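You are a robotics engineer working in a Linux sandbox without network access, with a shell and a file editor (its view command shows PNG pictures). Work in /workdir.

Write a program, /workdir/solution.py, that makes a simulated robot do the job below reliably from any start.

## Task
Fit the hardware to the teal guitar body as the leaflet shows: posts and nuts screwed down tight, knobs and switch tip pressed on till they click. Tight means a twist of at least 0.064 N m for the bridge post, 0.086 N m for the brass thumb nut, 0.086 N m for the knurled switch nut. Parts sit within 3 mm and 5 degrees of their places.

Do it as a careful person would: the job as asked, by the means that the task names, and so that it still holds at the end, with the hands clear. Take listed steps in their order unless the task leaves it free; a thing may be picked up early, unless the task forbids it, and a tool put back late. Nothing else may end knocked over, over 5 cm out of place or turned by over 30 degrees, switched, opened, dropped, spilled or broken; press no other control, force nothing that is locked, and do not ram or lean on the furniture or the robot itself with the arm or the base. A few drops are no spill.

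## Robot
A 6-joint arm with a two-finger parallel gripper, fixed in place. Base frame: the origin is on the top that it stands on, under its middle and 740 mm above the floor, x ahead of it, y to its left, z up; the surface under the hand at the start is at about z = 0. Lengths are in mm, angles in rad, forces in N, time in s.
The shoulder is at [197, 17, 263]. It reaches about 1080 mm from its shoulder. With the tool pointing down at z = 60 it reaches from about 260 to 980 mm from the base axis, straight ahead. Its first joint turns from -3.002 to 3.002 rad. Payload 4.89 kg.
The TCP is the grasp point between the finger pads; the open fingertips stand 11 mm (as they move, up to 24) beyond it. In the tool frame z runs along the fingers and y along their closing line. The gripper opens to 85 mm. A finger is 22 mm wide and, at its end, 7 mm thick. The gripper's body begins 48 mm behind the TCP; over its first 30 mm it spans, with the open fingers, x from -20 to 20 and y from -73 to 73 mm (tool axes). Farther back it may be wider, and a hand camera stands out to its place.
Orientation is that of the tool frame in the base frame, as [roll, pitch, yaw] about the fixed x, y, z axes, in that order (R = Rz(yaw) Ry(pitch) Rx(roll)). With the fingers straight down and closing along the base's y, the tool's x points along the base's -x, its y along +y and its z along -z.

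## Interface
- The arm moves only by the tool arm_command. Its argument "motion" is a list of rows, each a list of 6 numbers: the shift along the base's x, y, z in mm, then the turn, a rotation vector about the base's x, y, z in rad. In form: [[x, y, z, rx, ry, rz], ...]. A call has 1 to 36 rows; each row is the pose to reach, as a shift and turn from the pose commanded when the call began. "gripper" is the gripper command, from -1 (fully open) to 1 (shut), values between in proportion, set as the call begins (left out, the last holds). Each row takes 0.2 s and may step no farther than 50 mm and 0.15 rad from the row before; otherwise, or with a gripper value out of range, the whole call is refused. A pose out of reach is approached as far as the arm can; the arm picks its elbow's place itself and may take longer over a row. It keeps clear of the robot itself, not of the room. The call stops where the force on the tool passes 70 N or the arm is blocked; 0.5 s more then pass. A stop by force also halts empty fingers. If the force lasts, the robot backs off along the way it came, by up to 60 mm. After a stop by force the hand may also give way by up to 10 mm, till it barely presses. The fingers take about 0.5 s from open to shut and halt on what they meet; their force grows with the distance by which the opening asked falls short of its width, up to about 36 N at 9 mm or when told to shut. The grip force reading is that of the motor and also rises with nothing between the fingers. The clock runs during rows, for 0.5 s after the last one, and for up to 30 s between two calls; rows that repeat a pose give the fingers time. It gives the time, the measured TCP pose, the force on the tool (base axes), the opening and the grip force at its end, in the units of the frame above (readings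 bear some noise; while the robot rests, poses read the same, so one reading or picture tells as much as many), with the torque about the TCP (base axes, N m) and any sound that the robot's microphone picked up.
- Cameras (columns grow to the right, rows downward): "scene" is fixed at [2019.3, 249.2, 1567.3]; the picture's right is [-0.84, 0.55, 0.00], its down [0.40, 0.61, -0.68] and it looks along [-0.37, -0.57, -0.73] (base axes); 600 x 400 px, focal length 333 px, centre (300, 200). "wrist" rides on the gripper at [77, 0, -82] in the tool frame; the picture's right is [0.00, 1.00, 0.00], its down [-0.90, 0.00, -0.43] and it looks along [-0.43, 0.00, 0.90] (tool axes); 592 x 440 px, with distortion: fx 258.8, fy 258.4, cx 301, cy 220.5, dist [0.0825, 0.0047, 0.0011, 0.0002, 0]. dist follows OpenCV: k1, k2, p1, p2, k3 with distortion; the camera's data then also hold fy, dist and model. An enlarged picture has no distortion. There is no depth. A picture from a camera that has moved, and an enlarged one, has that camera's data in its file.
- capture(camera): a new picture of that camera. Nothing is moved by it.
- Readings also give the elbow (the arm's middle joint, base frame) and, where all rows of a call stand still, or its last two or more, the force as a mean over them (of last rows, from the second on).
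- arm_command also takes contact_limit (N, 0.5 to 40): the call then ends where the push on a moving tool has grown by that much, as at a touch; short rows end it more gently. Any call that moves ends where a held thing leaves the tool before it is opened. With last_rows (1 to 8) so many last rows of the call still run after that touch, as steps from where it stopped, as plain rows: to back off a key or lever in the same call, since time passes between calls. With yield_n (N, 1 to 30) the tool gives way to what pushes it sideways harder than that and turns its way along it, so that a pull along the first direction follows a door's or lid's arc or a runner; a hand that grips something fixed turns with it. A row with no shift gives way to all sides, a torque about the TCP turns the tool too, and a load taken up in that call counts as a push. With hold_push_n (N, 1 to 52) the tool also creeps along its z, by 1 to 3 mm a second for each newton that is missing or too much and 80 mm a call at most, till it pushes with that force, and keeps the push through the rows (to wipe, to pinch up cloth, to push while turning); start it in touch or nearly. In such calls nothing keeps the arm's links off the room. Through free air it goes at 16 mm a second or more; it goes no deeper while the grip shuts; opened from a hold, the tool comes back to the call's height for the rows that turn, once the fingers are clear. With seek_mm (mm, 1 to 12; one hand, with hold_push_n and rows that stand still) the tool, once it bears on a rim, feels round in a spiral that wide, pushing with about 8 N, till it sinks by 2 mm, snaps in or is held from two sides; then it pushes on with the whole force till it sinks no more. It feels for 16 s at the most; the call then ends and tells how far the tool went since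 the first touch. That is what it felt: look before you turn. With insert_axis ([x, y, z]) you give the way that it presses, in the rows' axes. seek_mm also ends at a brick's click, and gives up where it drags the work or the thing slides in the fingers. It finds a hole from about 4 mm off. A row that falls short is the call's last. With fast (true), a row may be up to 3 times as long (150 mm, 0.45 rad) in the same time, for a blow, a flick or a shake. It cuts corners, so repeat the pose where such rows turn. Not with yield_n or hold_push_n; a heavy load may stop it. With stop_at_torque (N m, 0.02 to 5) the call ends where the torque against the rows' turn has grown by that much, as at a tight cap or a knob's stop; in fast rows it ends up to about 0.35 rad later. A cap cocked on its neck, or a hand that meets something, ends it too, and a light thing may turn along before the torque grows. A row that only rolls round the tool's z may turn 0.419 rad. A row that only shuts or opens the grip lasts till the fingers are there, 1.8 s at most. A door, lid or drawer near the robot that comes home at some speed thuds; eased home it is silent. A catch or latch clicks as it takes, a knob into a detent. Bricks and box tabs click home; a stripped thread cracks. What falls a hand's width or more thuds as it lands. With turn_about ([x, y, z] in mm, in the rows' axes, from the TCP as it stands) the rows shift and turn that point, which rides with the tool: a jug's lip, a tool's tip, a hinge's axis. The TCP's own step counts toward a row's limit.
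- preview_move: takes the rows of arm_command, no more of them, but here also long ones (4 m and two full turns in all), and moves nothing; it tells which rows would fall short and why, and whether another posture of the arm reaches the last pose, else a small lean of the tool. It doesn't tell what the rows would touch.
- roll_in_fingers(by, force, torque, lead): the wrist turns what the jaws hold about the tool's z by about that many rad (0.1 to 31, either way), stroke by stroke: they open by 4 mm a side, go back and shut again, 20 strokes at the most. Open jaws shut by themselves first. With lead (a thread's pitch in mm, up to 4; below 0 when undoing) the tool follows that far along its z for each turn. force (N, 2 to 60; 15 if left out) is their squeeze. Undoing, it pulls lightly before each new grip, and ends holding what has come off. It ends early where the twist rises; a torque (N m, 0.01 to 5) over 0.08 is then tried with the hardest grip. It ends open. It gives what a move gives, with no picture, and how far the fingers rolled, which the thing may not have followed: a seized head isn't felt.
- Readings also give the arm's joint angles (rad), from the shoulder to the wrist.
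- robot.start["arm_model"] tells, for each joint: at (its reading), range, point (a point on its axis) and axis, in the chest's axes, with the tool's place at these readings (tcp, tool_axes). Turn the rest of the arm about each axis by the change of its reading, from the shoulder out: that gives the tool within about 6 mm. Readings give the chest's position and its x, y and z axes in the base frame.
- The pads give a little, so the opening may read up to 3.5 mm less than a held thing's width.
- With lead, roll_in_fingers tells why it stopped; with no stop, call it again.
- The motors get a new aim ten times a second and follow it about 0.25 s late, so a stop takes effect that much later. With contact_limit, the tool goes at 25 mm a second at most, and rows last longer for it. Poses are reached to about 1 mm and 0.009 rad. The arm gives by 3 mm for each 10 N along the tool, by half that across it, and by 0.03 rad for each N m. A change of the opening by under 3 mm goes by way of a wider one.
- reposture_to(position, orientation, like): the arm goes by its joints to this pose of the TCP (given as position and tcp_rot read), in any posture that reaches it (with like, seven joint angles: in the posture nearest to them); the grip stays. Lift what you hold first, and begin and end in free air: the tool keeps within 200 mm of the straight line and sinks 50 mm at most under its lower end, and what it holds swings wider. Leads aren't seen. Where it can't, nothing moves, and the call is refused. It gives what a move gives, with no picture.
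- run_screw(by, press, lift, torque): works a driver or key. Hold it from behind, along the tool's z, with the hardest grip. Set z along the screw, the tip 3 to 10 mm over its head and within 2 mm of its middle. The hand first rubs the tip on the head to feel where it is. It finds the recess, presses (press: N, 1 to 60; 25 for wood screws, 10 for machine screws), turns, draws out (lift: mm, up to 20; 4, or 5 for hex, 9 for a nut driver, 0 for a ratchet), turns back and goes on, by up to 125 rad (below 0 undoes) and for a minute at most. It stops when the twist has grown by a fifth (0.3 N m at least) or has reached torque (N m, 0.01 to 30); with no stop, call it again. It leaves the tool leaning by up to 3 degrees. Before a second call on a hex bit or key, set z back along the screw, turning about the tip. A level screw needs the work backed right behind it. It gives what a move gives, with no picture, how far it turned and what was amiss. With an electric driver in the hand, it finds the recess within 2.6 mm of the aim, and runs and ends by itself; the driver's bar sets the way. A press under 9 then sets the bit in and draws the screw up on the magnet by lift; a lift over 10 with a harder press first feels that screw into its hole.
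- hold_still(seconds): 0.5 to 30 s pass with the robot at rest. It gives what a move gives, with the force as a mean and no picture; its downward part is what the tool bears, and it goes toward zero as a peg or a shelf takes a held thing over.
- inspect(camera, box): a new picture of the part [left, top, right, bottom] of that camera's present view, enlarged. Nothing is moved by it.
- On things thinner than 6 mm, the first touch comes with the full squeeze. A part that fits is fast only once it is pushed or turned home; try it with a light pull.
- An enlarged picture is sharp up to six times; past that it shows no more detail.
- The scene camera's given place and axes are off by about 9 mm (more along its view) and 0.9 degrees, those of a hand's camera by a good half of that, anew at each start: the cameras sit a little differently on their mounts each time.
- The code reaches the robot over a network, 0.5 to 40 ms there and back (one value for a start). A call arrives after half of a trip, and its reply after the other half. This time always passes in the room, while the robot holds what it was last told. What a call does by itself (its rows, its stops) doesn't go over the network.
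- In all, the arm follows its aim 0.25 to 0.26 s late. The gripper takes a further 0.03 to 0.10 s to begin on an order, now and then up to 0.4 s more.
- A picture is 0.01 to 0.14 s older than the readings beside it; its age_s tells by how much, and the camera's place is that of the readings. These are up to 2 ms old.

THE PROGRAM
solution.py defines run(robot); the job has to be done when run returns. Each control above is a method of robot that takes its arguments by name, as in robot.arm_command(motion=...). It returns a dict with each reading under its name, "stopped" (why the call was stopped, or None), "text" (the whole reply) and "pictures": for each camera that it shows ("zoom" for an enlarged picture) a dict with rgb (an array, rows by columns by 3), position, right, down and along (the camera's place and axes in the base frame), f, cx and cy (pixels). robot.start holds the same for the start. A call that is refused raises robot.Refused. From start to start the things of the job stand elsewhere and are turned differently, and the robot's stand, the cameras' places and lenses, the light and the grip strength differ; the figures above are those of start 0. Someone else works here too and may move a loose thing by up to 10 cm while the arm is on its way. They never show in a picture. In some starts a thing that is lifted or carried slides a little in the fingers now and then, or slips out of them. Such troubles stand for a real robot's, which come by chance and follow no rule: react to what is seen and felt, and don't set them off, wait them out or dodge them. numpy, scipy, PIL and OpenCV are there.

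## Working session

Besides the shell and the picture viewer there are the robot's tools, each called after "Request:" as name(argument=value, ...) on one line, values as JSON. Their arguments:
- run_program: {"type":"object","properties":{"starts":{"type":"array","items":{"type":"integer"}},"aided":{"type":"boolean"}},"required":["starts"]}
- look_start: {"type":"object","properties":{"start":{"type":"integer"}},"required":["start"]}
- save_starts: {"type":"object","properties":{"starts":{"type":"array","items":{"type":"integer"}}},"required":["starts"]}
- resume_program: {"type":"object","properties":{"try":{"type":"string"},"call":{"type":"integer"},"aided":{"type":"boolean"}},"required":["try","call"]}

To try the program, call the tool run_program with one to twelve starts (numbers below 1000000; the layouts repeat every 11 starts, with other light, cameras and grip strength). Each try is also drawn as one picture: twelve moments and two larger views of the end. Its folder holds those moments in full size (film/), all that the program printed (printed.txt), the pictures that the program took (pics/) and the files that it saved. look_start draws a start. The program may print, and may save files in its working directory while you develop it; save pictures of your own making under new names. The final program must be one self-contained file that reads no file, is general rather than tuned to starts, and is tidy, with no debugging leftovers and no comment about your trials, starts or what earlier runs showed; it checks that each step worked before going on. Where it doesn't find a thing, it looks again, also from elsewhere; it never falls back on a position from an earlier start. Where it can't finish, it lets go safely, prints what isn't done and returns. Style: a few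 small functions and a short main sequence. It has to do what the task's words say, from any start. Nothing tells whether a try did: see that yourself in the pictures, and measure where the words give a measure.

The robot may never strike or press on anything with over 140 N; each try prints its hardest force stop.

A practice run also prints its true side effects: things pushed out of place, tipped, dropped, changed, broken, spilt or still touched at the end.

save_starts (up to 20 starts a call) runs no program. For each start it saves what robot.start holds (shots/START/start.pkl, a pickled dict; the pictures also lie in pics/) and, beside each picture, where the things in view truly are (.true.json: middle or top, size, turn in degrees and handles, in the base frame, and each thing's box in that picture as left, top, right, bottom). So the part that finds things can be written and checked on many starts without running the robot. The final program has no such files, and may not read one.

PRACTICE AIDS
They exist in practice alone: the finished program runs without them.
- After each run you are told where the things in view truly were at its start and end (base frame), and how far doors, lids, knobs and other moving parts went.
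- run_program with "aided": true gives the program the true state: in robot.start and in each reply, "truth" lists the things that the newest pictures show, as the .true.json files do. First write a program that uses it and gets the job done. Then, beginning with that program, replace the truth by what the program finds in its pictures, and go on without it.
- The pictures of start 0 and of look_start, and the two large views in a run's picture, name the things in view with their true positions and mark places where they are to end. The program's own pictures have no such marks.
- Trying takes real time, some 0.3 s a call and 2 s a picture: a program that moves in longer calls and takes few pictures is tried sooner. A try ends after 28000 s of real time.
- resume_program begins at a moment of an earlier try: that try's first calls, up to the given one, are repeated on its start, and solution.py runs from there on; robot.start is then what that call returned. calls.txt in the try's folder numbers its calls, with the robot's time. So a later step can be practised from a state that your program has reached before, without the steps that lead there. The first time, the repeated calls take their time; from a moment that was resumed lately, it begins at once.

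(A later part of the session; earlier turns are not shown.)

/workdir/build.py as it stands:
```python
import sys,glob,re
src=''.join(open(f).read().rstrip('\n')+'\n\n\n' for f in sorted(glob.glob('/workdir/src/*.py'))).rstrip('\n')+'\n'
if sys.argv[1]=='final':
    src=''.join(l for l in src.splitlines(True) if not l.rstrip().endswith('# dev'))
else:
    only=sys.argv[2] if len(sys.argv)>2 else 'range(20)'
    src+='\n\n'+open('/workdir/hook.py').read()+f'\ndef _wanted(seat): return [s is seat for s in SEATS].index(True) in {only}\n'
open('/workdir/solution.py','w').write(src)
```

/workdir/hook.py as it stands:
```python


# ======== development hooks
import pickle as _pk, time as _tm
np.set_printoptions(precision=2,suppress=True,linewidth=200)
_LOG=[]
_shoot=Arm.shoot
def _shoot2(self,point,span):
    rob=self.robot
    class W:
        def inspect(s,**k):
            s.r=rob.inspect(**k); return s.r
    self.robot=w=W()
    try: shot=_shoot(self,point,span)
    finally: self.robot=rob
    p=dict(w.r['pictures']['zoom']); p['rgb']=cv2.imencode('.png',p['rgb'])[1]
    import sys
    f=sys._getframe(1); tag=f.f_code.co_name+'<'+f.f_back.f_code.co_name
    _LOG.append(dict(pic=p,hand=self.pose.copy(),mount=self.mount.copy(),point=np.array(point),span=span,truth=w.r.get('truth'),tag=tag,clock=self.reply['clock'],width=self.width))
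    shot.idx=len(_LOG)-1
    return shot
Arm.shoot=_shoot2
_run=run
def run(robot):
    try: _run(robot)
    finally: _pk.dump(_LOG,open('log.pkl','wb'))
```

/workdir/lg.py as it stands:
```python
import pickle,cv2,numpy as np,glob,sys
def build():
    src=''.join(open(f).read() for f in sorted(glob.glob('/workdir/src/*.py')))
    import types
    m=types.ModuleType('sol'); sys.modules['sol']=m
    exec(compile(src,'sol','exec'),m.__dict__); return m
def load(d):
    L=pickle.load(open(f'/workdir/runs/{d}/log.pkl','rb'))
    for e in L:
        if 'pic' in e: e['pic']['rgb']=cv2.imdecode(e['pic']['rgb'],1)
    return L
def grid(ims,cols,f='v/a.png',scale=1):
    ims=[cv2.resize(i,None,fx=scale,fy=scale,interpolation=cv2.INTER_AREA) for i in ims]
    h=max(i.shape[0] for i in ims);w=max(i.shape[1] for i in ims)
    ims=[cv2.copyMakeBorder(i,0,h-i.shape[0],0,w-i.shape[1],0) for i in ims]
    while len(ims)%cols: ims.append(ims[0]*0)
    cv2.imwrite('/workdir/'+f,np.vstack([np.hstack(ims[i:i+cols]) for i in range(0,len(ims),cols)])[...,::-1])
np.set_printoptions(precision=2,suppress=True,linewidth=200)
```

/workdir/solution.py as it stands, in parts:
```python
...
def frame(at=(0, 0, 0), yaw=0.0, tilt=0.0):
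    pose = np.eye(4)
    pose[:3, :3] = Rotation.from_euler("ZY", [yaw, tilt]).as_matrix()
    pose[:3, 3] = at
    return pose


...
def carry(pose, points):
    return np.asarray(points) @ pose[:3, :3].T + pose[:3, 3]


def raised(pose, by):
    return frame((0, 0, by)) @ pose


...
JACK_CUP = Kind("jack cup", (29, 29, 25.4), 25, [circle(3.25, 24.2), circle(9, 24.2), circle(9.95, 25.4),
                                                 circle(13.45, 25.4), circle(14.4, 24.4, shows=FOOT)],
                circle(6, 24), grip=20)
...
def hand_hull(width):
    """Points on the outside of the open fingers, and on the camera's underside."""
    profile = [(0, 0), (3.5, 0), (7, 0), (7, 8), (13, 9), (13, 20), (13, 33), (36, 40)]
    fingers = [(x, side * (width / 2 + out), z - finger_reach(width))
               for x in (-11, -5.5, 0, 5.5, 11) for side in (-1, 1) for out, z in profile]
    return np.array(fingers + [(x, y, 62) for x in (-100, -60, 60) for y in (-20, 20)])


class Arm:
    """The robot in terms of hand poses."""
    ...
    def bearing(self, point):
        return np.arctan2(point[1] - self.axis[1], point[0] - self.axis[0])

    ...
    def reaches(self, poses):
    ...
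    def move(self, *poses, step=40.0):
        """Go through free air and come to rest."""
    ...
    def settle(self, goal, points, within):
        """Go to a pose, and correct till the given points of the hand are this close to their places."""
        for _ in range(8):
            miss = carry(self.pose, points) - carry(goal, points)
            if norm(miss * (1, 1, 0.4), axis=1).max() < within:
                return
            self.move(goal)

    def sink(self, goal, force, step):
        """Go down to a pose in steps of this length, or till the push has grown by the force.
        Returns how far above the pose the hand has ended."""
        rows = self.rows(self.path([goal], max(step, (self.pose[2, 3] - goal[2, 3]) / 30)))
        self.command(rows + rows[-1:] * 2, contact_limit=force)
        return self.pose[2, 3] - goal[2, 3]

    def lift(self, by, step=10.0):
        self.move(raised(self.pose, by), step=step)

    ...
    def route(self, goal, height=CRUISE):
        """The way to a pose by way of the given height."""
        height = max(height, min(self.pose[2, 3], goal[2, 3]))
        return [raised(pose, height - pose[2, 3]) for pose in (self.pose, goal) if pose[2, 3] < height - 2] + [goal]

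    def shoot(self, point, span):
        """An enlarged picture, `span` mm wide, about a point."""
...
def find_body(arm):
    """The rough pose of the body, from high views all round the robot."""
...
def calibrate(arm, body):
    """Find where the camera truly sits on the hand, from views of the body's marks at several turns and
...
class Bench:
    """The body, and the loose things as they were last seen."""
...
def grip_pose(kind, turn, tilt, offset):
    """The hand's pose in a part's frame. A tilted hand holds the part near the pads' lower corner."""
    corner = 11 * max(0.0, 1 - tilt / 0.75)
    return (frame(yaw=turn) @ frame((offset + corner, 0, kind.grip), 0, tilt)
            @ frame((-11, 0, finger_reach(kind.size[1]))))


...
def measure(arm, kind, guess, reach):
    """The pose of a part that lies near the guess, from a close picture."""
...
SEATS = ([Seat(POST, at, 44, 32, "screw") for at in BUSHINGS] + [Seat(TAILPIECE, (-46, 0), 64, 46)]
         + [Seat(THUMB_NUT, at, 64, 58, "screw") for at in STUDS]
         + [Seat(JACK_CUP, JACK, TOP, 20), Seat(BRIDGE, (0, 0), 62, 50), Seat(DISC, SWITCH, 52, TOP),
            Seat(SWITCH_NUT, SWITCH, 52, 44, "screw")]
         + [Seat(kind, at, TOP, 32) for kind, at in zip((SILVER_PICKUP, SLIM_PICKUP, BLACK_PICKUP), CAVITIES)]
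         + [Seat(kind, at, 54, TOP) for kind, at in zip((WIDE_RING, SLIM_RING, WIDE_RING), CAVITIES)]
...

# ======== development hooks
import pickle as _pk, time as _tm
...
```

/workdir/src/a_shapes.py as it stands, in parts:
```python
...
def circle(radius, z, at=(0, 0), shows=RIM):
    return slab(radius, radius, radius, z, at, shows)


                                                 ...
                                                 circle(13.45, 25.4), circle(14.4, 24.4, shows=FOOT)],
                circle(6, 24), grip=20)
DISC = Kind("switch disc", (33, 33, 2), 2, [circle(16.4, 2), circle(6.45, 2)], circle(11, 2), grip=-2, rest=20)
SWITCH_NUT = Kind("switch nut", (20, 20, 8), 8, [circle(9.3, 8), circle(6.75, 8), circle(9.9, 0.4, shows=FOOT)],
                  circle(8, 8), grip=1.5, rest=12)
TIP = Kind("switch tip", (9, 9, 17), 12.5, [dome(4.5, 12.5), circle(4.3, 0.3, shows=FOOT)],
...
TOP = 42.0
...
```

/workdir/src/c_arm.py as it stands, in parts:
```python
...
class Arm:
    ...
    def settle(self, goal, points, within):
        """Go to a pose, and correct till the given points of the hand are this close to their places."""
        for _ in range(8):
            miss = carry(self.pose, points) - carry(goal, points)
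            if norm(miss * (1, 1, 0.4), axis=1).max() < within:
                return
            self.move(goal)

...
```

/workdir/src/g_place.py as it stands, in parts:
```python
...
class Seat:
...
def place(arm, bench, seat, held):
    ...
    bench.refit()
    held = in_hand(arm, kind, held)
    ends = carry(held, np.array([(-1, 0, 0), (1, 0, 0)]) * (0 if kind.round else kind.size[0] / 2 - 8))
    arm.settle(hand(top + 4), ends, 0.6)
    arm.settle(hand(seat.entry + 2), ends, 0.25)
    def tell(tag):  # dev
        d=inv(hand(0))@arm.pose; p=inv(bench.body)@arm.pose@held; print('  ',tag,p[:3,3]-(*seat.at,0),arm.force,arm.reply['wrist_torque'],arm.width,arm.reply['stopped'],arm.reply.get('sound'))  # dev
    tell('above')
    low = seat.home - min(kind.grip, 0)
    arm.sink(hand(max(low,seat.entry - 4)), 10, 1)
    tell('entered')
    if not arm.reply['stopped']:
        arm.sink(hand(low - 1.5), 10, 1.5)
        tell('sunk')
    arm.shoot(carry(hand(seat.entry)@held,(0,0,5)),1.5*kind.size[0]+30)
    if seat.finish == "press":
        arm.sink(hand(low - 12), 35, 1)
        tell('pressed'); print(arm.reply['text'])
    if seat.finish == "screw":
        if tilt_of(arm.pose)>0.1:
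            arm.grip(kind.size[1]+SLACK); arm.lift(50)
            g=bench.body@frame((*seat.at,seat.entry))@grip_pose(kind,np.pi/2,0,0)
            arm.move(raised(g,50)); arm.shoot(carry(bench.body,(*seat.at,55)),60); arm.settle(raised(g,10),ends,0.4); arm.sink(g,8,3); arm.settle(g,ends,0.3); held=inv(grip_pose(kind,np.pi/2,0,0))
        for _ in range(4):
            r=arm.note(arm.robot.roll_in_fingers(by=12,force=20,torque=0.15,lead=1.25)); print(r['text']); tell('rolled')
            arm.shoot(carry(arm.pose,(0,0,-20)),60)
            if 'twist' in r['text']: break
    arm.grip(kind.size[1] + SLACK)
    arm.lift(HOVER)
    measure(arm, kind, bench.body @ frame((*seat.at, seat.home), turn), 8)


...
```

View /workdir/runs/013_start0/film.png

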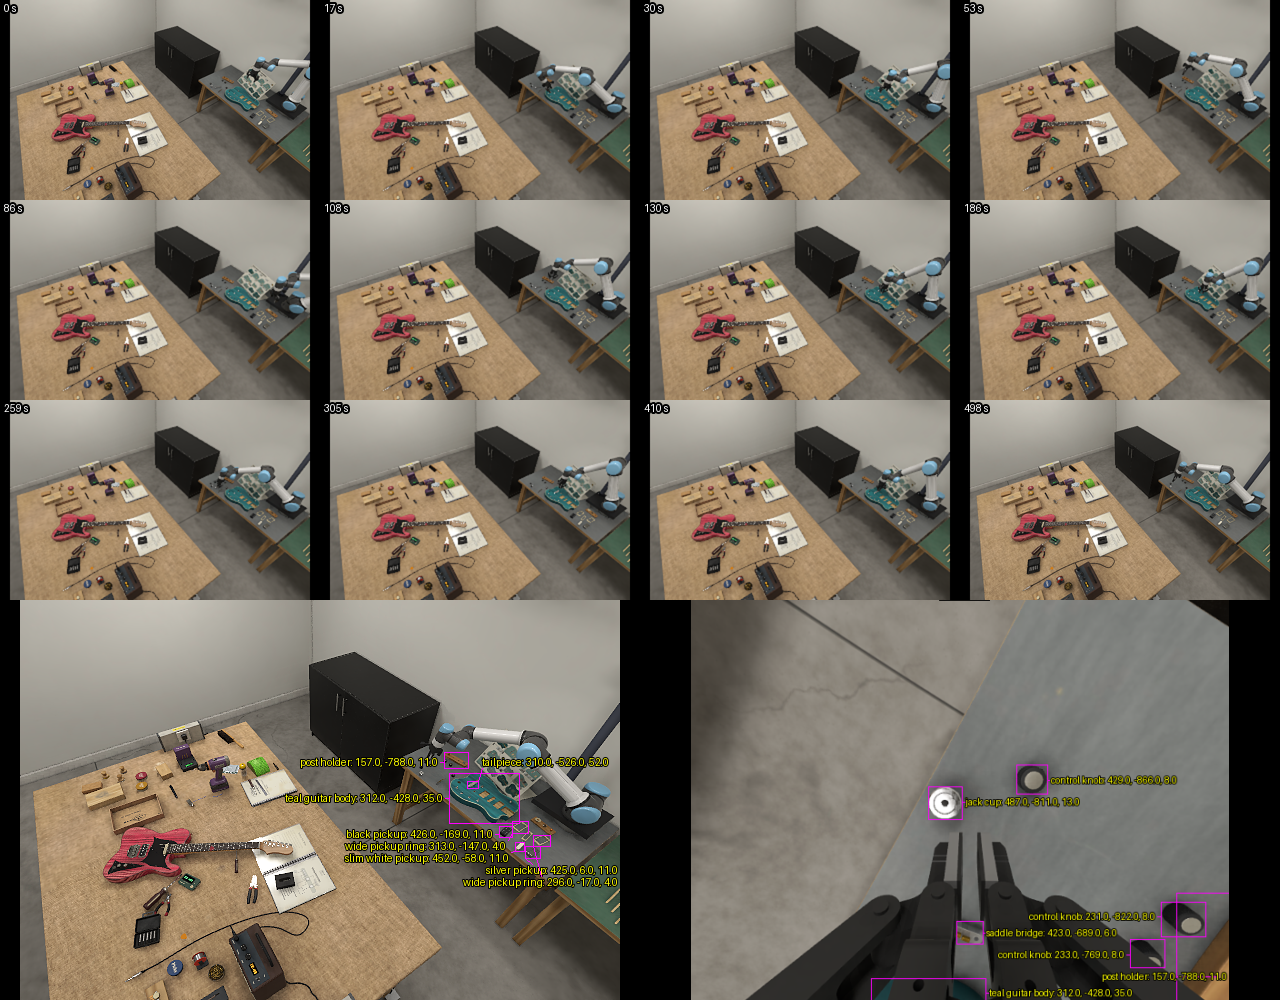

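```bash
cd /workdir && cat > e2.py <<'E'
def run(robot):
    arm = Arm(robot)
    bench = Bench(arm, calibrate(arm, find_body(arm)), [seat.kind for seat in SEATS])
    cup=frame((464.9,-813.2,0))
    def side(p,turn,tilt,d=170,span=60):
        pose=frame(p,arm.bearing(p)+turn,tilt)@frame(d*np.array([-0.5,0,0.866]))@frame(-arm.mount[:3,3])
        way=arm.route(pose)
        print(p,pose[:3,3],arm.reaches(way))
        if pose[2,3]>75 and arm.reaches(way):
            arm.move(*way); arm.shoot(np.array(p),span)
    side((464.9,-813.2,12),0,-0.55,260)
    side((303.7,-681.2,8),-1.57,-0.5,260)
    side((190,-116,20),2.6,-0.5,260)
    side((196,-27,20),2.6,-0.5,260)
    for grip in (17,):
        JACK_CUP.grip=grip
        hold=grip_pose(JACK_CUP,np.radians(180),0,0)
        goal=cup@hold
        print(arm.reaches(arm.route(raised(goal,60))+[goal]))
        arm.grip(36); arm.move(*arm.route(raised(goal,60))); cup=measure(arm,JACK_CUP,cup,8); goal=cup@hold
        tips=hand_hull(29)[:80:8]
        arm.settle(raised(goal,12),tips,.8); arm.sink(goal,8,4); arm.settle(goal,tips,.4); arm.shoot(carry(cup,(0,0,20)),60)
        for w in (27,23,19,0):
            arm.grip(w); print(w,arm.width,arm.reply['grip_force'],arm.force,arm.pose[:3,3]); arm.shoot(carry(cup,(0,0,20)),60)
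        arm.lift(30); print(arm.width); arm.shoot(carry(cup,(0,0,50)),60)
        arm.sink(goal,5,2); arm.grip(36); arm.lift(60)
E
python build.py dev && python - <<'E'
s=open('/workdir/solution.py').read()
i=s.index('# ======== development hooks')
open('/workdir/solution.py','w').write(s[:i]+open('/workdir/e2.py').read()+'\n'+s[i:])
E
```

```text
(no output)
```

Request:
run_program(starts=[0], aided=true)

```text
start 0: the program ran to its end; ended at 93 s after 65 calls; force stops 0; side effects: none; picture: runs/014_start0/film.png
truly, at the start (base frame, mm): black pickup middle [426.0, -169.0, 11.0], turned 95.0 degrees; wide pickup ring middle [313.0, -147.0, 4.0], turned 88.0 degrees; slim white pickup middle [452.0, -58.0, 11.0], turned 97.0 degrees; slim pickup ring middle [341.0, -82.0, 4.0], turned 97.0 degrees; silver pickup middle [425.0, 6.0, 11.0], turned 87.0 degrees; wide pickup ring middle [296.0, -17.0, 4.0], turned 82.0 degrees; saddle bridge middle [423.0, -689.0, 6.0], turned 98.0 degrees; tailpiece middle [397.0, -754.0, 6.0], turned 71.0 degrees; jack cup middle [465.0, -813.0, 13.0], turned 116.0 degrees; switch disc middle [190.0, -116.0, 21.0], turned 86.0 degrees; bridge post middle [154.0, -767.0, 19.0], turned 99.0 degrees; bridge post middle [147.0, -726.0, 19.0], turned 99.0 degrees; brass thumb nut middle [160.0, -809.0, 21.0], turned 99.0 degrees; control knob middle [304.0, -681.0, 8.0], turned 89.0 degrees; control knob middle [233.0, -769.0, 8.0], turned 112.0 degrees; control knob middle [231.0, -822.0, 8.0], turned 54.0 degrees
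truly, at the end (base frame, mm): black pickup middle [426.0, -169.0, 11.0], turned 95.0 degrees; wide pickup ring middle [313.0, -147.0, 4.0], turned 88.0 degrees; slim white pickup middle [452.0, -58.0, 11.0], turned 97.0 degrees; silver pickup middle [425.0, 6.0, 11.0], turned 87.0 degrees; wide pickup ring middle [296.0, -17.0, 4.0], turned 82.0 degrees; saddle bridge middle [423.0, -689.0, 6.0], turned 98.0 degrees; tailpiece middle [397.0, -754.0, 6.0], turned 71.0 degrees; jack cup middle [465.0, -813.0, 13.0], turned 117.0 degrees; control knob middle [233.0, -769.0, 8.0], turned 112.0 degrees; control knob middle [231.0, -822.0, 8.0], turned 54.0 degrees; control knob middle [429.0, -866.0, 8.0], turned 76.0 degrees; post holder middle [157.0, -788.0, 11.0], turned 99.0 degrees; teal guitar body middle [312.0, -429.0, 35.0], turned 90.0 degrees
(464.9, -813.2, 12) [ 413.33 -707.02  106.44] True
(303.7, -681.2, 8) [ 410.62 -644.1   108.22] True
(190, -116, 20) [ 222.38 -224.44  120.22] False
(196, -27, 20) [ 279.02 -103.92  120.22] True
True
  measure [ 0.38 -0.47  0.  ] -0.0 0.89
27 28.5 4.1 [-0.1  -0.13  0.08] [ 465.5 -814.    40.6]
23 28.5 19.4 [-0.21  0.    0.26] [ 465.5 -814.    40.6]
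19 28.5 34.8 [ 0.17 -0.03  0.11] [ 465.5 -814.    40.7]
0 28.5 34.3 [ 0.2   0.09 -0.06] [ 465.5 -814.    40.7]
28.5
```

```bash
cd /workdir && cat > vw.py <<'E'
from lg import *
# usage: vw.py run cols scale [from to]
L=load(sys.argv[1]); ims=[]
lo,hi=(int(sys.argv[4]),int(sys.argv[5])) if len(sys.argv)>4 else (0,9999)
for i,e in enumerate(L):
    if 'pic' not in e or not lo<=i<=hi or (len(sys.argv)<=4 and 'look' in e['tag']): continue
    im=e['pic']['rgb'].copy(); cv2.putText(im,f"{i} {e['tag']}",(5,25),0,0.8,(255,255,0),2); ims.append(im)
grid(ims,int(sys.argv[2]),scale=float(sys.argv[3]))
E
python vw.py 014_start0 4 0.6
```

```text
(no output)
```

View /workdir/v/a.png

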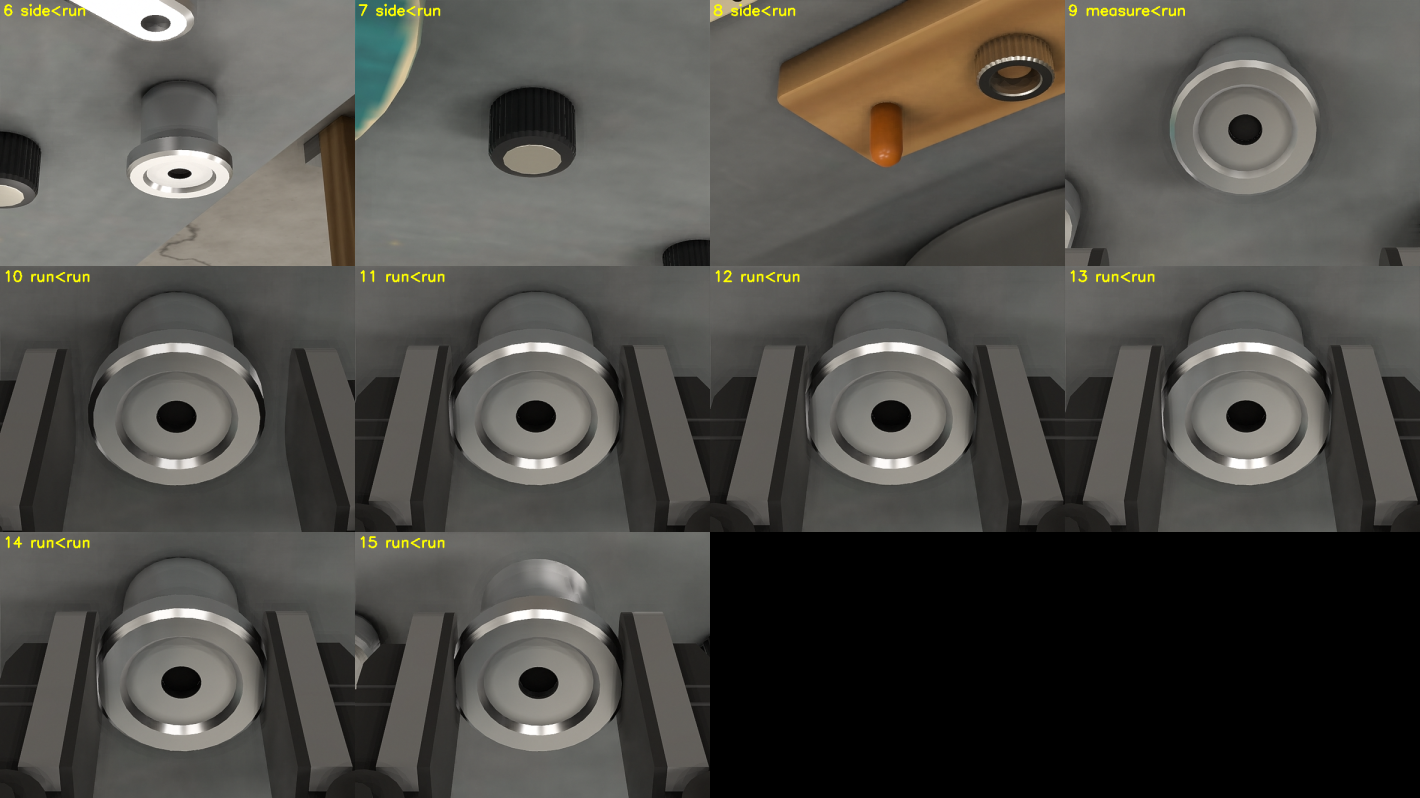

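```bash
cd /workdir && cat > solution.py <<'E'
def run(robot):
    print(robot.start['text'])
    r=robot.capture(camera='wrist')
    print([t for t in r['truth'] if 'cup' in t['name']])
    r=robot.inspect(camera='wrist',box=[220,200,380,320])
E
```

```text
(no output)
```

Request:
resume_program(try="013_start0", call=154, aided=true)

```text
start 0: the program ran to its end; ended at 357 s after 2 calls; force stops 0; side effects: none; picture: runs/015_start0/film.png
truly, at the start (base frame, mm): black pickup middle [426.0, -169.0, 11.0], turned 95.0 degrees; wide pickup ring middle [313.0, -147.0, 4.0], turned 88.0 degrees; slim white pickup middle [452.0, -58.0, 11.0], turned 97.0 degrees; slim pickup ring middle [341.0, -82.0, 4.0], turned 97.0 degrees; silver pickup middle [425.0, 6.0, 11.0], turned 87.0 degrees; wide pickup ring middle [296.0, -17.0, 4.0], turned 82.0 degrees; saddle bridge middle [423.0, -689.0, 6.0], turned 98.0 degrees; tailpiece middle [397.0, -754.0, 6.0], turned 71.0 degrees; jack cup middle [465.0, -813.0, 13.0], turned 116.0 degrees; switch disc middle [190.0, -116.0, 21.0], turned 86.0 degrees; bridge post middle [154.0, -767.0, 19.0], turned 99.0 degrees; bridge post middle [147.0, -726.0, 19.0], turned 99.0 degrees; brass thumb nut middle [160.0, -809.0, 21.0], turned 99.0 degrees; control knob middle [304.0, -681.0, 8.0], turned 89.0 degrees; control knob middle [233.0, -769.0, 8.0], turned 112.0 degrees; control knob middle [231.0, -822.0, 8.0], turned 54.0 degrees
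truly, at the end (base frame, mm): black pickup middle [426.0, -169.0, 11.0], turned 95.0 degrees; wide pickup ring middle [313.0, -147.0, 4.0], turned 88.0 degrees; slim white pickup middle [452.0, -58.0, 11.0], turned 97.0 degrees; silver pickup middle [425.0, 6.0, 11.0], turned 87.0 degrees; wide pickup ring middle [296.0, -17.0, 4.0], turned 82.0 degrees; saddle bridge middle [423.0, -689.0, 6.0], turned 98.0 degrees; tailpiece middle [397.0, -754.0, 6.0], turned 71.0 degrees; jack cup middle [465.0, -813.0, 13.0], turned 116.0 degrees; control knob middle [233.0, -769.0, 8.0], turned 112.0 degrees; control knob middle [429.0, -866.0, 8.0], turned 76.0 degrees; post holder middle [157.0, -788.0, 11.0], turned 99.0 degrees; teal guitar body middle [312.0, -429.0, 35.0], turned 90.0 degrees
clock: 356.5
position: [465.1, -812.5, 56.4]
tcp_rot: [2.936, 0.075, 0.758]
ft_force: [-0.4, -0.1, 0.3]
mean force: [0.03, 0.03, -0.09]
wrist_torque: [-0.02, 0.0, 0.01]
grip_width: 36.3
grip_force: 0.1
joint angles: [-1.262, 1.162, 0.0, 0.833, 2.211, 1.548, 1.117]
elbow: [183.9, -369.4, 430.6]
joints allow a turn about the tool's z of: [1.92, -4.189]
chest position: [0.2, -0.0, 263.0]
chest axes: [[1.0, 0.0, 0.0], [0.0, 1.0, 0.0], [0.0, 0.0, 1.0]]
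[{'name': 'jack cup', 'centre': [465.0, -813.0, 13.0], 'size': [29.0, 29.0, 25.0], 'yaw': 116.0, 'tilt': 0, 'foot_top_z': [0.0, 25.0]}]
```

```bash
cd /workdir; ls runs | tail -2; ls runs/015*/pics | tail
```

```text
014_start0
015_start0
182_wrist.json
182_wrist.png
183_zoom.json
183_zoom.png
```

```bash
cd /workdir && cat > e2.py <<'E'
def run(robot):
    arm = Arm(robot)
    bench = Bench(arm, calibrate(arm, find_body(arm)), [seat.kind for seat in SEATS])
    cup=frame((464.9,-813.2,0))
    for grip,yaw,tilt in ((20,180,0),(21.5,180,0),(20,120,0.2)):
        JACK_CUP.grip=grip
        hold=grip_pose(JACK_CUP,np.radians(yaw),tilt,0)
        goal=cup@hold
        print(grip,yaw,tilt,goal[:3,3],arm.reaches(arm.route(raised(goal,60))+[goal]))
        arm.grip(36); arm.move(*arm.route(raised(goal,60))); cup=measure(arm,JACK_CUP,cup,8); goal=cup@hold
        tips=hand_hull(29)[:80:8]
        arm.settle(raised(goal,12),tips,.8); print(arm.sink(goal,8,4),arm.force); arm.settle(goal,tips,.4); arm.shoot(carry(cup,(0,0,20)),60)
        print(arm.pose[:3,3]-goal[:3,3],arm.force)
        for w in (0,):
            arm.grip(w); print(w,arm.width,arm.reply['grip_force'],arm.force,arm.pose[:3,3]); arm.shoot(carry(cup,(0,0,20)),60)
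        arm.grip(36); arm.lift(60)
E
cat > dv.sh <<'E'
python /workdir/build.py dev && python - <<F
s=open('/workdir/solution.py').read()
i=s.index('# ======== development hooks')
open('/workdir/solution.py','w').write(s[:i]+open('/workdir/$1').read()+'\n'+s[i:])
F
E
bash dv.sh e2.py
```

```text
(no output)
```

Request:
run_program(starts=[0], aided=true)

```text
start 0: the program ran to its end; ended at 111 s after 76 calls; force stops 0; side effects: none; picture: runs/016_start0/film.png
truly, at the start (base frame, mm): black pickup middle [426.0, -169.0, 11.0], turned 95.0 degrees; wide pickup ring middle [313.0, -147.0, 4.0], turned 88.0 degrees; slim white pickup middle [452.0, -58.0, 11.0], turned 97.0 degrees; slim pickup ring middle [341.0, -82.0, 4.0], turned 97.0 degrees; silver pickup middle [425.0, 6.0, 11.0], turned 87.0 degrees; wide pickup ring middle [296.0, -17.0, 4.0], turned 82.0 degrees; saddle bridge middle [423.0, -689.0, 6.0], turned 98.0 degrees; tailpiece middle [397.0, -754.0, 6.0], turned 71.0 degrees; jack cup middle [465.0, -813.0, 13.0], turned 116.0 degrees; switch disc middle [190.0, -116.0, 21.0], turned 86.0 degrees; bridge post middle [154.0, -767.0, 19.0], turned 99.0 degrees; bridge post middle [147.0, -726.0, 19.0], turned 99.0 degrees; brass thumb nut middle [160.0, -809.0, 21.0], turned 99.0 degrees; control knob middle [304.0, -681.0, 8.0], turned 89.0 degrees; control knob middle [233.0, -769.0, 8.0], turned 112.0 degrees; control knob middle [231.0, -822.0, 8.0], turned 54.0 degrees
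truly, at the end (base frame, mm): black pickup middle [426.0, -169.0, 11.0], turned 95.0 degrees; wide pickup ring middle [313.0, -147.0, 4.0], turned 88.0 degrees; slim white pickup middle [452.0, -58.0, 11.0], turned 97.0 degrees; silver pickup middle [425.0, 6.0, 11.0], turned 87.0 degrees; wide pickup ring middle [296.0, -17.0, 4.0], turned 82.0 degrees; saddle bridge middle [423.0, -689.0, 6.0], turned 98.0 degrees; tailpiece middle [397.0, -754.0, 6.0], turned 71.0 degrees; jack cup middle [460.0, -826.0, 13.0], turned 122.0 degrees; control knob middle [231.0, -822.0, 8.0], turned 54.0 degrees; control knob middle [429.0, -866.0, 8.0], turned 76.0 degrees; post holder middle [157.0, -788.0, 11.0], turned 99.0 degrees; teal guitar body middle [312.0, -429.0, 35.0], turned 90.0 degrees
20 180 0 [ 464.9  -813.2    43.66] True
  measure [ 0.31 -0.5   0.  ] -0.0 0.87
-0.8643565830842661 [-0.11  0.15 -0.31]
[-0.01  0.1  -0.66] [ 0.44 -0.13 -0.02]
0 28.8 35.9 [-0.04 -0.07  0.01] [ 465.2 -813.6   43. ]
21.5 180 0 [ 465.21 -813.7    45.16] True
  measure [-0.25  0.32  0.  ] -0.0 0.88
0.5356434169157396 [-0.11  0.27 -0.29]
[-0.16 -0.02  0.14] [-0.11 -0.14 -0.06]
0 28.8 35.9 [ 0.1  -0.11  0.23] [ 464.8 -813.5   45.3]
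20 120 0.2 [ 463.96 -811.66   45.38] True
  measure [-0.17 -0.14  0.  ] -0.0 0.94
-0.97800761194393 [ 0.04  0.03 -0.03]
[-0.19 -0.1   0.32] [ 0.09  0.18 -0.26]
0 0.3 26.1 [-0.34  1.23  5.97] [ 463.6 -811.8   49.5]
```

```bash
cd /workdir && python vw.py 016_start0 3 0.6
```

```text
(no output)
```

View /workdir/v/a.png

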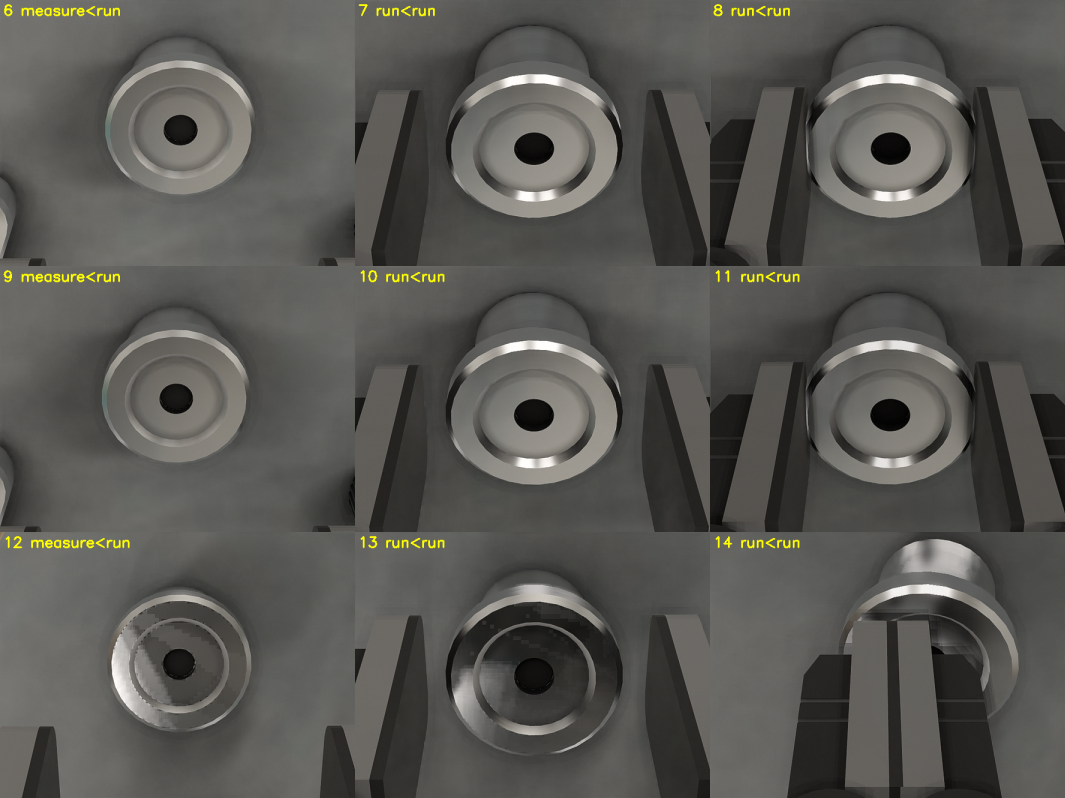

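```bash
cd /workdir && python - <<'E'
s=open('src/a_shapes.py').read()
s=s.replace("circle(6, 24), grip=20)","circle(6, 24), grip=15.5)").replace("grip=-2, rest=20","grip=-6, rest=20").replace("circle(8, 8), grip=1.5, rest=12","circle(8, 8), grip=0.7, rest=12")
open('src/a_shapes.py','w').write(s)
s=open('src/g_place.py').read()
s=s.replace("low = seat.home - min(kind.grip, 0)","low = max(seat.home, TOP + 2 - kind.grip) if kind in (JACK_CUP, DISC) else seat.home")
s=s.replace("print(r['text']); tell('rolled')","print(r['text'].split('chest axes')[1][50:]); tell('rolled')").replace("lead=1.25","lead=1.0").replace("by=12,","by=20,")
s=s.replace("    def tell(tag)","    print('  held',held[:3,3])  # dev\n    def tell(tag)")
open('src/g_place.py','w').write(s)
s=open('src/c_arm.py').read()
s=s.replace("(1, 1, 0.4)","(1, 1, 0.6)")
open('src/c_arm.py','w').write(s)
E
python build.py dev "[5,7,8,9,10,12,13,15,16]"
```

```text
(no output)
```

Request:
run_program(starts=[0], aided=true)

```text
start 0: the program ran to its end; ended at 683 s after 390 calls; force stops 0; side effects: none; picture: runs/017_start0/film.png
truly, at the start (base frame, mm): black pickup middle [426.0, -169.0, 11.0], turned 95.0 degrees; wide pickup ring middle [313.0, -147.0, 4.0], turned 88.0 degrees; slim white pickup middle [452.0, -58.0, 11.0], turned 97.0 degrees; slim pickup ring middle [341.0, -82.0, 4.0], turned 97.0 degrees; silver pickup middle [425.0, 6.0, 11.0], turned 87.0 degrees; wide pickup ring middle [296.0, -17.0, 4.0], turned 82.0 degrees; saddle bridge middle [423.0, -689.0, 6.0], turned 98.0 degrees; tailpiece middle [397.0, -754.0, 6.0], turned 71.0 degrees; jack cup middle [465.0, -813.0, 13.0], turned 116.0 degrees; switch disc middle [190.0, -116.0, 21.0],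 turned 86.0 degrees; bridge post middle [154.0, -767.0, 19.0], turned 99.0 degrees; bridge post middle [147.0, -726.0, 19.0], turned 99.0 degrees; brass thumb nut middle [160.0, -809.0, 21.0], turned 99.0 degrees; control knob middle [304.0, -681.0, 8.0], turned 89.0 degrees; control knob middle [233.0, -769.0, 8.0], turned 112.0 degrees; control knob middle [231.0, -822.0, 8.0], turned 54.0 degrees
truly, at the end (base frame, mm): black pickup middle [426.0, -169.0, 11.0], turned 95.0 degrees; wide pickup ring middle [310.0, -430.0, 46.0], turned 90.0 degrees; slim white pickup middle [310.0, -375.0, 43.0], turned 90.0 degrees; silver pickup middle [311.0, -430.0, 43.0], turned 90.0 degrees; wide pickup ring middle [296.0, -17.0, 4.0], turned 82.0 degrees; saddle bridge middle [423.0, -689.0, 6.0], turned 98.0 degrees; tailpiece middle [397.0, -754.0, 6.0], turned 71.0 degrees; jack cup middle [362.0, -594.0, 35.0], turned 72.0 degrees; control knob middle [304.0, -681.0, 8.0], turned 89.0 degrees; control knob middle [414.0, -566.0, 53.0], turned -14.0 degrees; teal guitar body middle [312.0, -429.0, 35.0], turned 90.0 degrees; post holder middle [157.0, -788.0, 11.0], turned 99.0 degrees; leaflet middle [19.0, -475.0, 133.0], turned 74.0 degrees
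 -0.] 0.96
  in hand [ 0.02 -0.01 -0.99] [ 0. -0. -0.] 0.95
  in hand [-0.04 -0.02 -0.46] [0.   0.56 0.  ] 0.97
  held [ 13.87   0.1  -27.36]
   above [ 0.16 -0.06 70.4 ] [0.1  0.16 0.12] [-0.01, 0.0, 0.02] 9.2 None None
   entered [-0.34  0.49 65.26] [-1.38  1.17  4.67] [0.01, 0.08, 0.0] 9.2 None None
   sunk [-0.08  1.11 58.99] [-0.9  0.3  2.2] [0.05, 0.0, -0.02] 9.2 stopped in row 7: the force on the tool changed by as much as was asked; the commanded pose now lies on the row's line, as far along as the tool got None
   pressed [-0.49 -0.05 52.13] [-3.75  4.02 24.82] [0.05, 0.28, -0.05] 8.7 None None
clock: 624.1
position: [240.8, -293.8, 81.3]
tcp_rot: [-3.141, -0.756, 3.137]
ft_force: [-4.0, 4.1, 23.2]
mean force: [-3.75, 4.02, 24.82]
wrist_torque: [0.05, 0.28, -0.05]
grip_width: 8.7
grip_force: 35.6
joint angles: [-1.004, 0.41, 0.0, 2.265, 2.203, 2.185, -0.845]
elbow: [153.3, -140.3, 652.4]
joints allow a turn about the tool's z of: [3.84, -2.094]
chest position: [0.2, 0.1, 263.0]
chest axes: [[1.0, 0.0, 0.0002], [0.0, 1.0, -0.0002], [-0.0002, 0.0002, 1.0]]
  measure [-0.82 -0.14  0.  ] -0.0 0.88
control knob (-86, -104) 629.2
  grip 0 4.0 yaw 90 tilt 0.2 [ 0.    2.05 29.69]
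  measure [ 0.58 -0.21  0.  ] -0.0 0.93
  width 23.3 [0.07 0.04 0.15]
  measure [ 0.06 -0.07  0.  ] 0.0 0.85
  body [-0.14  1.09] 0.18 0.51
  in hand [0.13 0.13 0.  ] [-0.  0.  0.] 0.99
  in hand [-0.33  0.12  0.94] [-0.  0.  0.] 1.0
  in hand [-0.35  0.11  0.9 ] [-0.    0.21  0.  ] 1.0
  held [  3.55  -0.03 -29.28]
   above [-0.07  0.02 57.95] [ 0.35  0.25 -0.35] [-0.02, 0.01, -0.02] 23.3 None None
   entered [-0.34 -0.18 52.15] [0.43 1.43 0.04] [0.03, -0.04, 0.0] 23.3 None None
   sunk [ 0.22 -0.17 45.17] [ 0.7  1.3 -0.8] [-0.06, 0.0, -0.03] 23.3 stopped in row 7: the force on the tool changed by as much as was asked; the commanded pose now lies on the row's line, as far along as the tool got None
   pressed [ 0.12 -0.18 43.55] [-0.32  9.09 24.09] [0.24, 0.09, -0.01] 23.3 None None
clock: 678.9
position: [416.6, -565.7, 72.7]
tcp_rot: [3.14, -0.201, 3.142]
ft_force: [-0.8, 9.0, 24.0]
mean force: [-0.32, 9.09, 24.09]
wrist_torque: [0.24, 0.09, -0.01]
grip_width: 23.3
grip_force: 36.2
joint angles: [-1.143, 0.745, 0.0, 1.543, 2.203, 1.752, -1.136]
elbow: [187.8, -258.7, 572.3]
joints allow a turn about the tool's z of: [4.189, -1.92]
chest position: [0.1, 0.1, 263.0]
chest axes: [[1.0, 0.0, 0.0003], [0.0, 1.0, -0.0004], [-0.0003, 0.0004, 1.0]]
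  measure [0.55 0.16 0.  ] 0.0 0.77
```

```bash
cd /workdir; cat > pp.sh <<'E'
grep -v -E "^(clock|position|tcp_rot|ft_force|mean force|wrist_torque|grip_|joint|elbow|chest|survey)" /workdir/runs/$1/printed.txt | cut -c1-${2:-170}
E
bash pp.sh 017_start0; python vw.py 017_start0 7 0.37
```

```text
body [ 310.23 -479.95   -0.26] 90.01398149922937
jack cup (-114, -52) 88.7
  grip 0 3.2 yaw 45 tilt 0.2 [ 1.41  1.41 40.88]
  measure [ 0.39 -0.38  0.  ] -0.0 0.96
  width 28.6 [ 0.04 -0.06  0.57]
  measure [0.01 0.29 0.  ] -0.0 0.93
  body [-0.2  -0.13] -0.03 0.35
  in hand [-0.01  0.01  0.  ] [ 0. -0.  0.] 0.93
  in hand [ 0.15  0.01 -0.33] [ 0. -0.  0.] 0.92
  in hand [ 0.23  0.02 -0.39] [ 0.   -0.13  0.  ] 0.93
  held [  6.06   0.04 -40.21]
   above [ 0.06  0.18 44.04] [ 0.23  0.09 -0.24] [-0.01, 0.0, -0.04] 28.6 None None
   entered [ 0.06 -0.47 38.17] [-2.48 -0.36  0.25] [0.03, 0.14, 0.01] 28.6 None None
   sunk [ 0.15  0.64 27.15] [ 0.3  -0.57  0.85] [0.0, 0.02, 0.0] 28.6 None None
  measure [0.5  0.31 0.  ] -0.0 0.97
switch disc (186, 80) 148.5
  grip 10 7.2 yaw 0 tilt 0.6 [ 6.29  0.   19.46]
  measure [0.07 0.23 0.  ] -0.0 0.85
  width 32.6 [-0.05  0.05  0.1 ]
  measure [-0.32  0.38  0.  ] -0.0 0.81
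  body [0.12 0.51] -0.04 0.17
  in hand [0.02 0.   0.  ] [0. 0. 0.] 0.85
  in hand [-0.03  0.04  0.52] [0. 0. 0.] 0.74
  in hand [-0.03  0.03  0.51] [0. 0. 0.] 0.74
  held [  5.31   0.08 -19.71]
   above [-0.05 -0.6  53.99] [-0.27  0.53  0.02] [0.0, -0.03, 0.02] 32.6 None None
   entered [ 0.68  0.17 50.21] [ 0.22 -0.31 -0.35] [0.02, -0.02, 0.01] 32.6 None None
   sunk [-0.27  0.33 48.53] [1.25 1.17 2.16] [-0.01, -0.01, -0.03] 32.6 None None
  measure [-0.22 -0.04  0.  ] 0.0 0.9
switch nut (186, 80) 191.6
  grip 7 7.2 yaw 0 tilt 0.6 [ 6.76  0.   26.85]
  measure [0.27 0.05 0.  ] -0.0 0.69
  width 19.9 [ 0.11 -0.03  0.11]
  measure [-0.45  0.13  0.  ] 0.0 0.76
  body [0.11 0.07] -0.02 0.18
  in hand [ 0.01 -0.02  0.  ] [0. 0. 0.] 1.0
  in hand [-0.03 -0.02  0.52] [0. 0. 0.] 1.0
  in hand [-0.06 -0.02  0.54] [-0.    0.19 -0.  ] 1.0
  held [  9.35   0.06 -25.99]
   above [-0.13  0.3  54.16] [ 0.18 -0.08 -0.27] [0.04, 0.02, 0.02] 19.9 None None
   entered [ 0.27 -0.2  50.06] [-0.3  0.4  0.7] [0.0, -0.02, -0.03] 19.9 stopped in row 6: the force on the tool changed by as much as was asked; the commanded pose now l
0]]
fingers rolled: 19.722
strokes: 7
   rolled [ 0.48 -0.08 48.6 ] [0.31 0.01 0.14] [0.05, 0.0, 0.0] 29.6 None None
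0]]
fingers rolled: 17.558
strokes: 8
stopped: the twist at the wrist rose to the torque asked for
   rolled [ 0.59 -0.42 44.8 ] [-0.04  0.17 -0.03] [-0.02, -0.03, -0.03] 30.7 the twist at the wrist rose to the torque asked for None
  measure [ 0.41 -0.05  0.  ] -0.0 0.67
silver pickup (50, 0) 398.1
  grip 0 0.1 yaw 177 tilt -0.0 [ 0.   0.  34.3]
  measure [-0.02  0.28  0.  ] -0.13 0.78
  width 37.9 [-0.04  0.15  0.38]
  measure [ 0.1  -0.12  0.  ] 0.13 0.72
  body [ 0.43 -0.39] 0.03 0.64
  in hand [-0.05 -0.   -0.  ] [-0.   -0.   -0.03] 0.69
  in hand [-0.04 -0.   -0.01] [-0. -0.  0.] 0.69
  in hand [-0.28 -0.01  0.17] [-0.    0.24 -0.  ] 0.69
  held [  0.98   0.13 -33.3 ]
   above [ 0.09  0.73 43.96] [-0.02 -0.07 -1.6 ] [0.02, 0.03, 0.01] 37.9 None None
   entered [ 0.1   0.63 37.06] [ 0.   -0.26 -1.7 ] [0.03, 0.01, -0.01] 37.9 None None
   sunk [ 0.13 -0.57 32.36] [-0.18  0.75  2.83] [-0.03, 0.06, 0.02] 37.9 None None
  measure [-0.72  0.05  0.  ] -0.15 0.66
slim white pickup (105, 0) 450.3
  grip 0 0.1 yaw -173 tilt -0.0 [ 0.    0.   35.72]
  measure [ 0.36 -0.22  0.  ] 0.04 0.88
  width 18.0 [ 0.1  -0.04  0.05]
  measure [-0.01  0.47  0.  ] 0.03 0.9
  body [ 0.09 -0.16] 0.0 0.66
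  in hand [0. 0. 0.] [ 0.   -0.   -0.02] 0.89
  in hand [0.07 0.   0.1 ] [-0.  0. -0.] 0.92
  in hand [ 0.8  -0.    0.81] [ 0.   -0.58 -0.  ] 0.96
  held [  0.42  -0.02 -35.  ]
   above [ 0.09 -0.09 44.26] [-0.13  0.06 -0.48] [-0.02, -0.01, 0.02] 18.0 None None
   entered [-0.13 -0.25 37.66] [-0.27  0.06 -0.94] [0.02, 0.01, 0.01] 18.0 None None
   sunk [-0.83  0.31 32.36] [-0.33  1.18  3.2 ] [0.07, 0.09, -0.02] 18.0 None None
  measure [-0.31 -0.86  0.  ] -0.13 0.88
wide pickup ring (50, 0) 497.2
  grip 0 0.0 yaw 178 tilt -0.0 [ 0.    0.   23.21]
  measure [ 0.28 -0.43  0.  ] 0.05 1.0
  width 46.5 [0.08 0.01 0.16]
  measure [-0.14  0.28  0.  ] -0.3 0.95
  body [-0.02  0.05] -0.02 0.53
  in hand [ 0.02 -0.01  0.  ] [ 0.   -0.    0.02] 0.92
  in hand [0.17 0.02 0.26] [-0.  0. -0.] 0.9
  in hand [0.26 0.03 0.37] [-0.   -0.19  0.  ] 0.9
  held [ -0.33   0.19 -22.7 ]
   above [ 0.38 -0.32 55.56] [-0.31  0.1  -0.03] [-0.01, -0.01, 0.0] 46.5 None None
   entered [-0.63 -0.   50.46] [ 0.11 -0.05 -0.07] [0.01, 0.02, 0.01] 46.5 None None
   sunk [-1.16  0.08 42.36] [-0.26  0.39  3.3 ] [0.0, -0.12, -0.03] 46.5 None None
  measure [-0.12 -0.92  0.  ] -0.01 0.76
slim pickup ring (105, 0) 555.8
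  grip 0 0.1 yaw -173 tilt -0.0 [ 0.    0.   25.37]
  measure [0.04 0.08 0.  ] -0.04 1.0
  width 0.1 [ 0.14 -0.3  -0.02]
TROUBLE the fingers did not close on it clock: 569.2
switch tip (186, 80) 574.0
  grip 15 9.0 yaw 0 tilt 0.75 [ 8.5   0.   29.26]
  measure [0.25 0.26 0.  ] -0.0 0.99
  width 9.2 [0.11 0.11 0.22]
  measure [0.14 0.46 0.  ] 0.0 0.91
  body [-0.11 -0.97] -0.18 0.09
  in hand [ 0.03 -0.01  0.  ] [ 0. -0. -0.] 0.96
  in hand [ 0.02 -0.01 -0.99] [ 0. -0. -0.] 0.95
  in hand [-0.04 -0.02 -0.46] [0.   0.56 0.  ] 0.97
  held [ 13.87   0.1  -27.36]
   above [ 0.16 -0.06 70.4 ] [0.1  0.16 0.12] [-0.01, 0.0, 0.02] 9.2 None None
   entered [-0.34  0.49 65.26] [-1.38  1.17  4.67] [0.01, 0.08, 0.0] 9.2 None None
   sunk [-0.08  1.11 58.99] [-0.9  0.3  2.2] [0.05, 0.0, -0.02] 9.2 stopped in row 7: the force on the tool changed by as much as was asked; the commanded pose now lies o
   pressed [-0.49 -0.05 52.13] [-3.75  4.02 24.82] [0.05, 0.28, -0.05] 8.7 None None
  measure [-0.82 -0.14  0.  ] -0.0 0.88
control knob (-86, -104) 629.2
  grip 0 4.0 yaw 90 tilt 0.2 [ 0.    2.05 29.69]
  measure [ 0.58 -0.21  0.  ] -0.0 0.93
  width 23.3 [0.07 0.04 0.15]
  measure [ 0.06 -0.07  0.  ] 0.0 0.85
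  body [-0.14  1.09] 0.18 0.51
  in hand [0.13 0.13 0.  ] [-0.  0.  0.] 0.99
  in hand [-0.33  0.12  0.94] [-0.  0.  0.] 1.0
  in hand [-0.35  0.11  0.9 ] [-0.    0.21  0.  ] 1.0
  held [  3.55  -0.03 -29.28]
   above [-0.07  0.02 57.95] [ 0.35  0.25 -0.35] [-0.02, 0.01, -0.02] 23.3 None None
   entered [-0.34 -0.18 52.15] [0.43 1.43 0.04] [0.03, -0.04, 0.0] 23.3 None None
   sunk [ 0.22 -0.17 45.17] [ 0.7  1.3 -0.8] [-0.06, 0.0, -0.03] 23.3 stopped in row 7: the force on the tool changed by as much as was asked; the commanded pose now lies
   pressed [ 0.12 -0.18 43.55] [-0.32  9.09 24.09] [0.24, 0.09, -0.01] 23.3 None None
  measure [0.55 0.16 0.  ] 0.0 0.77
```

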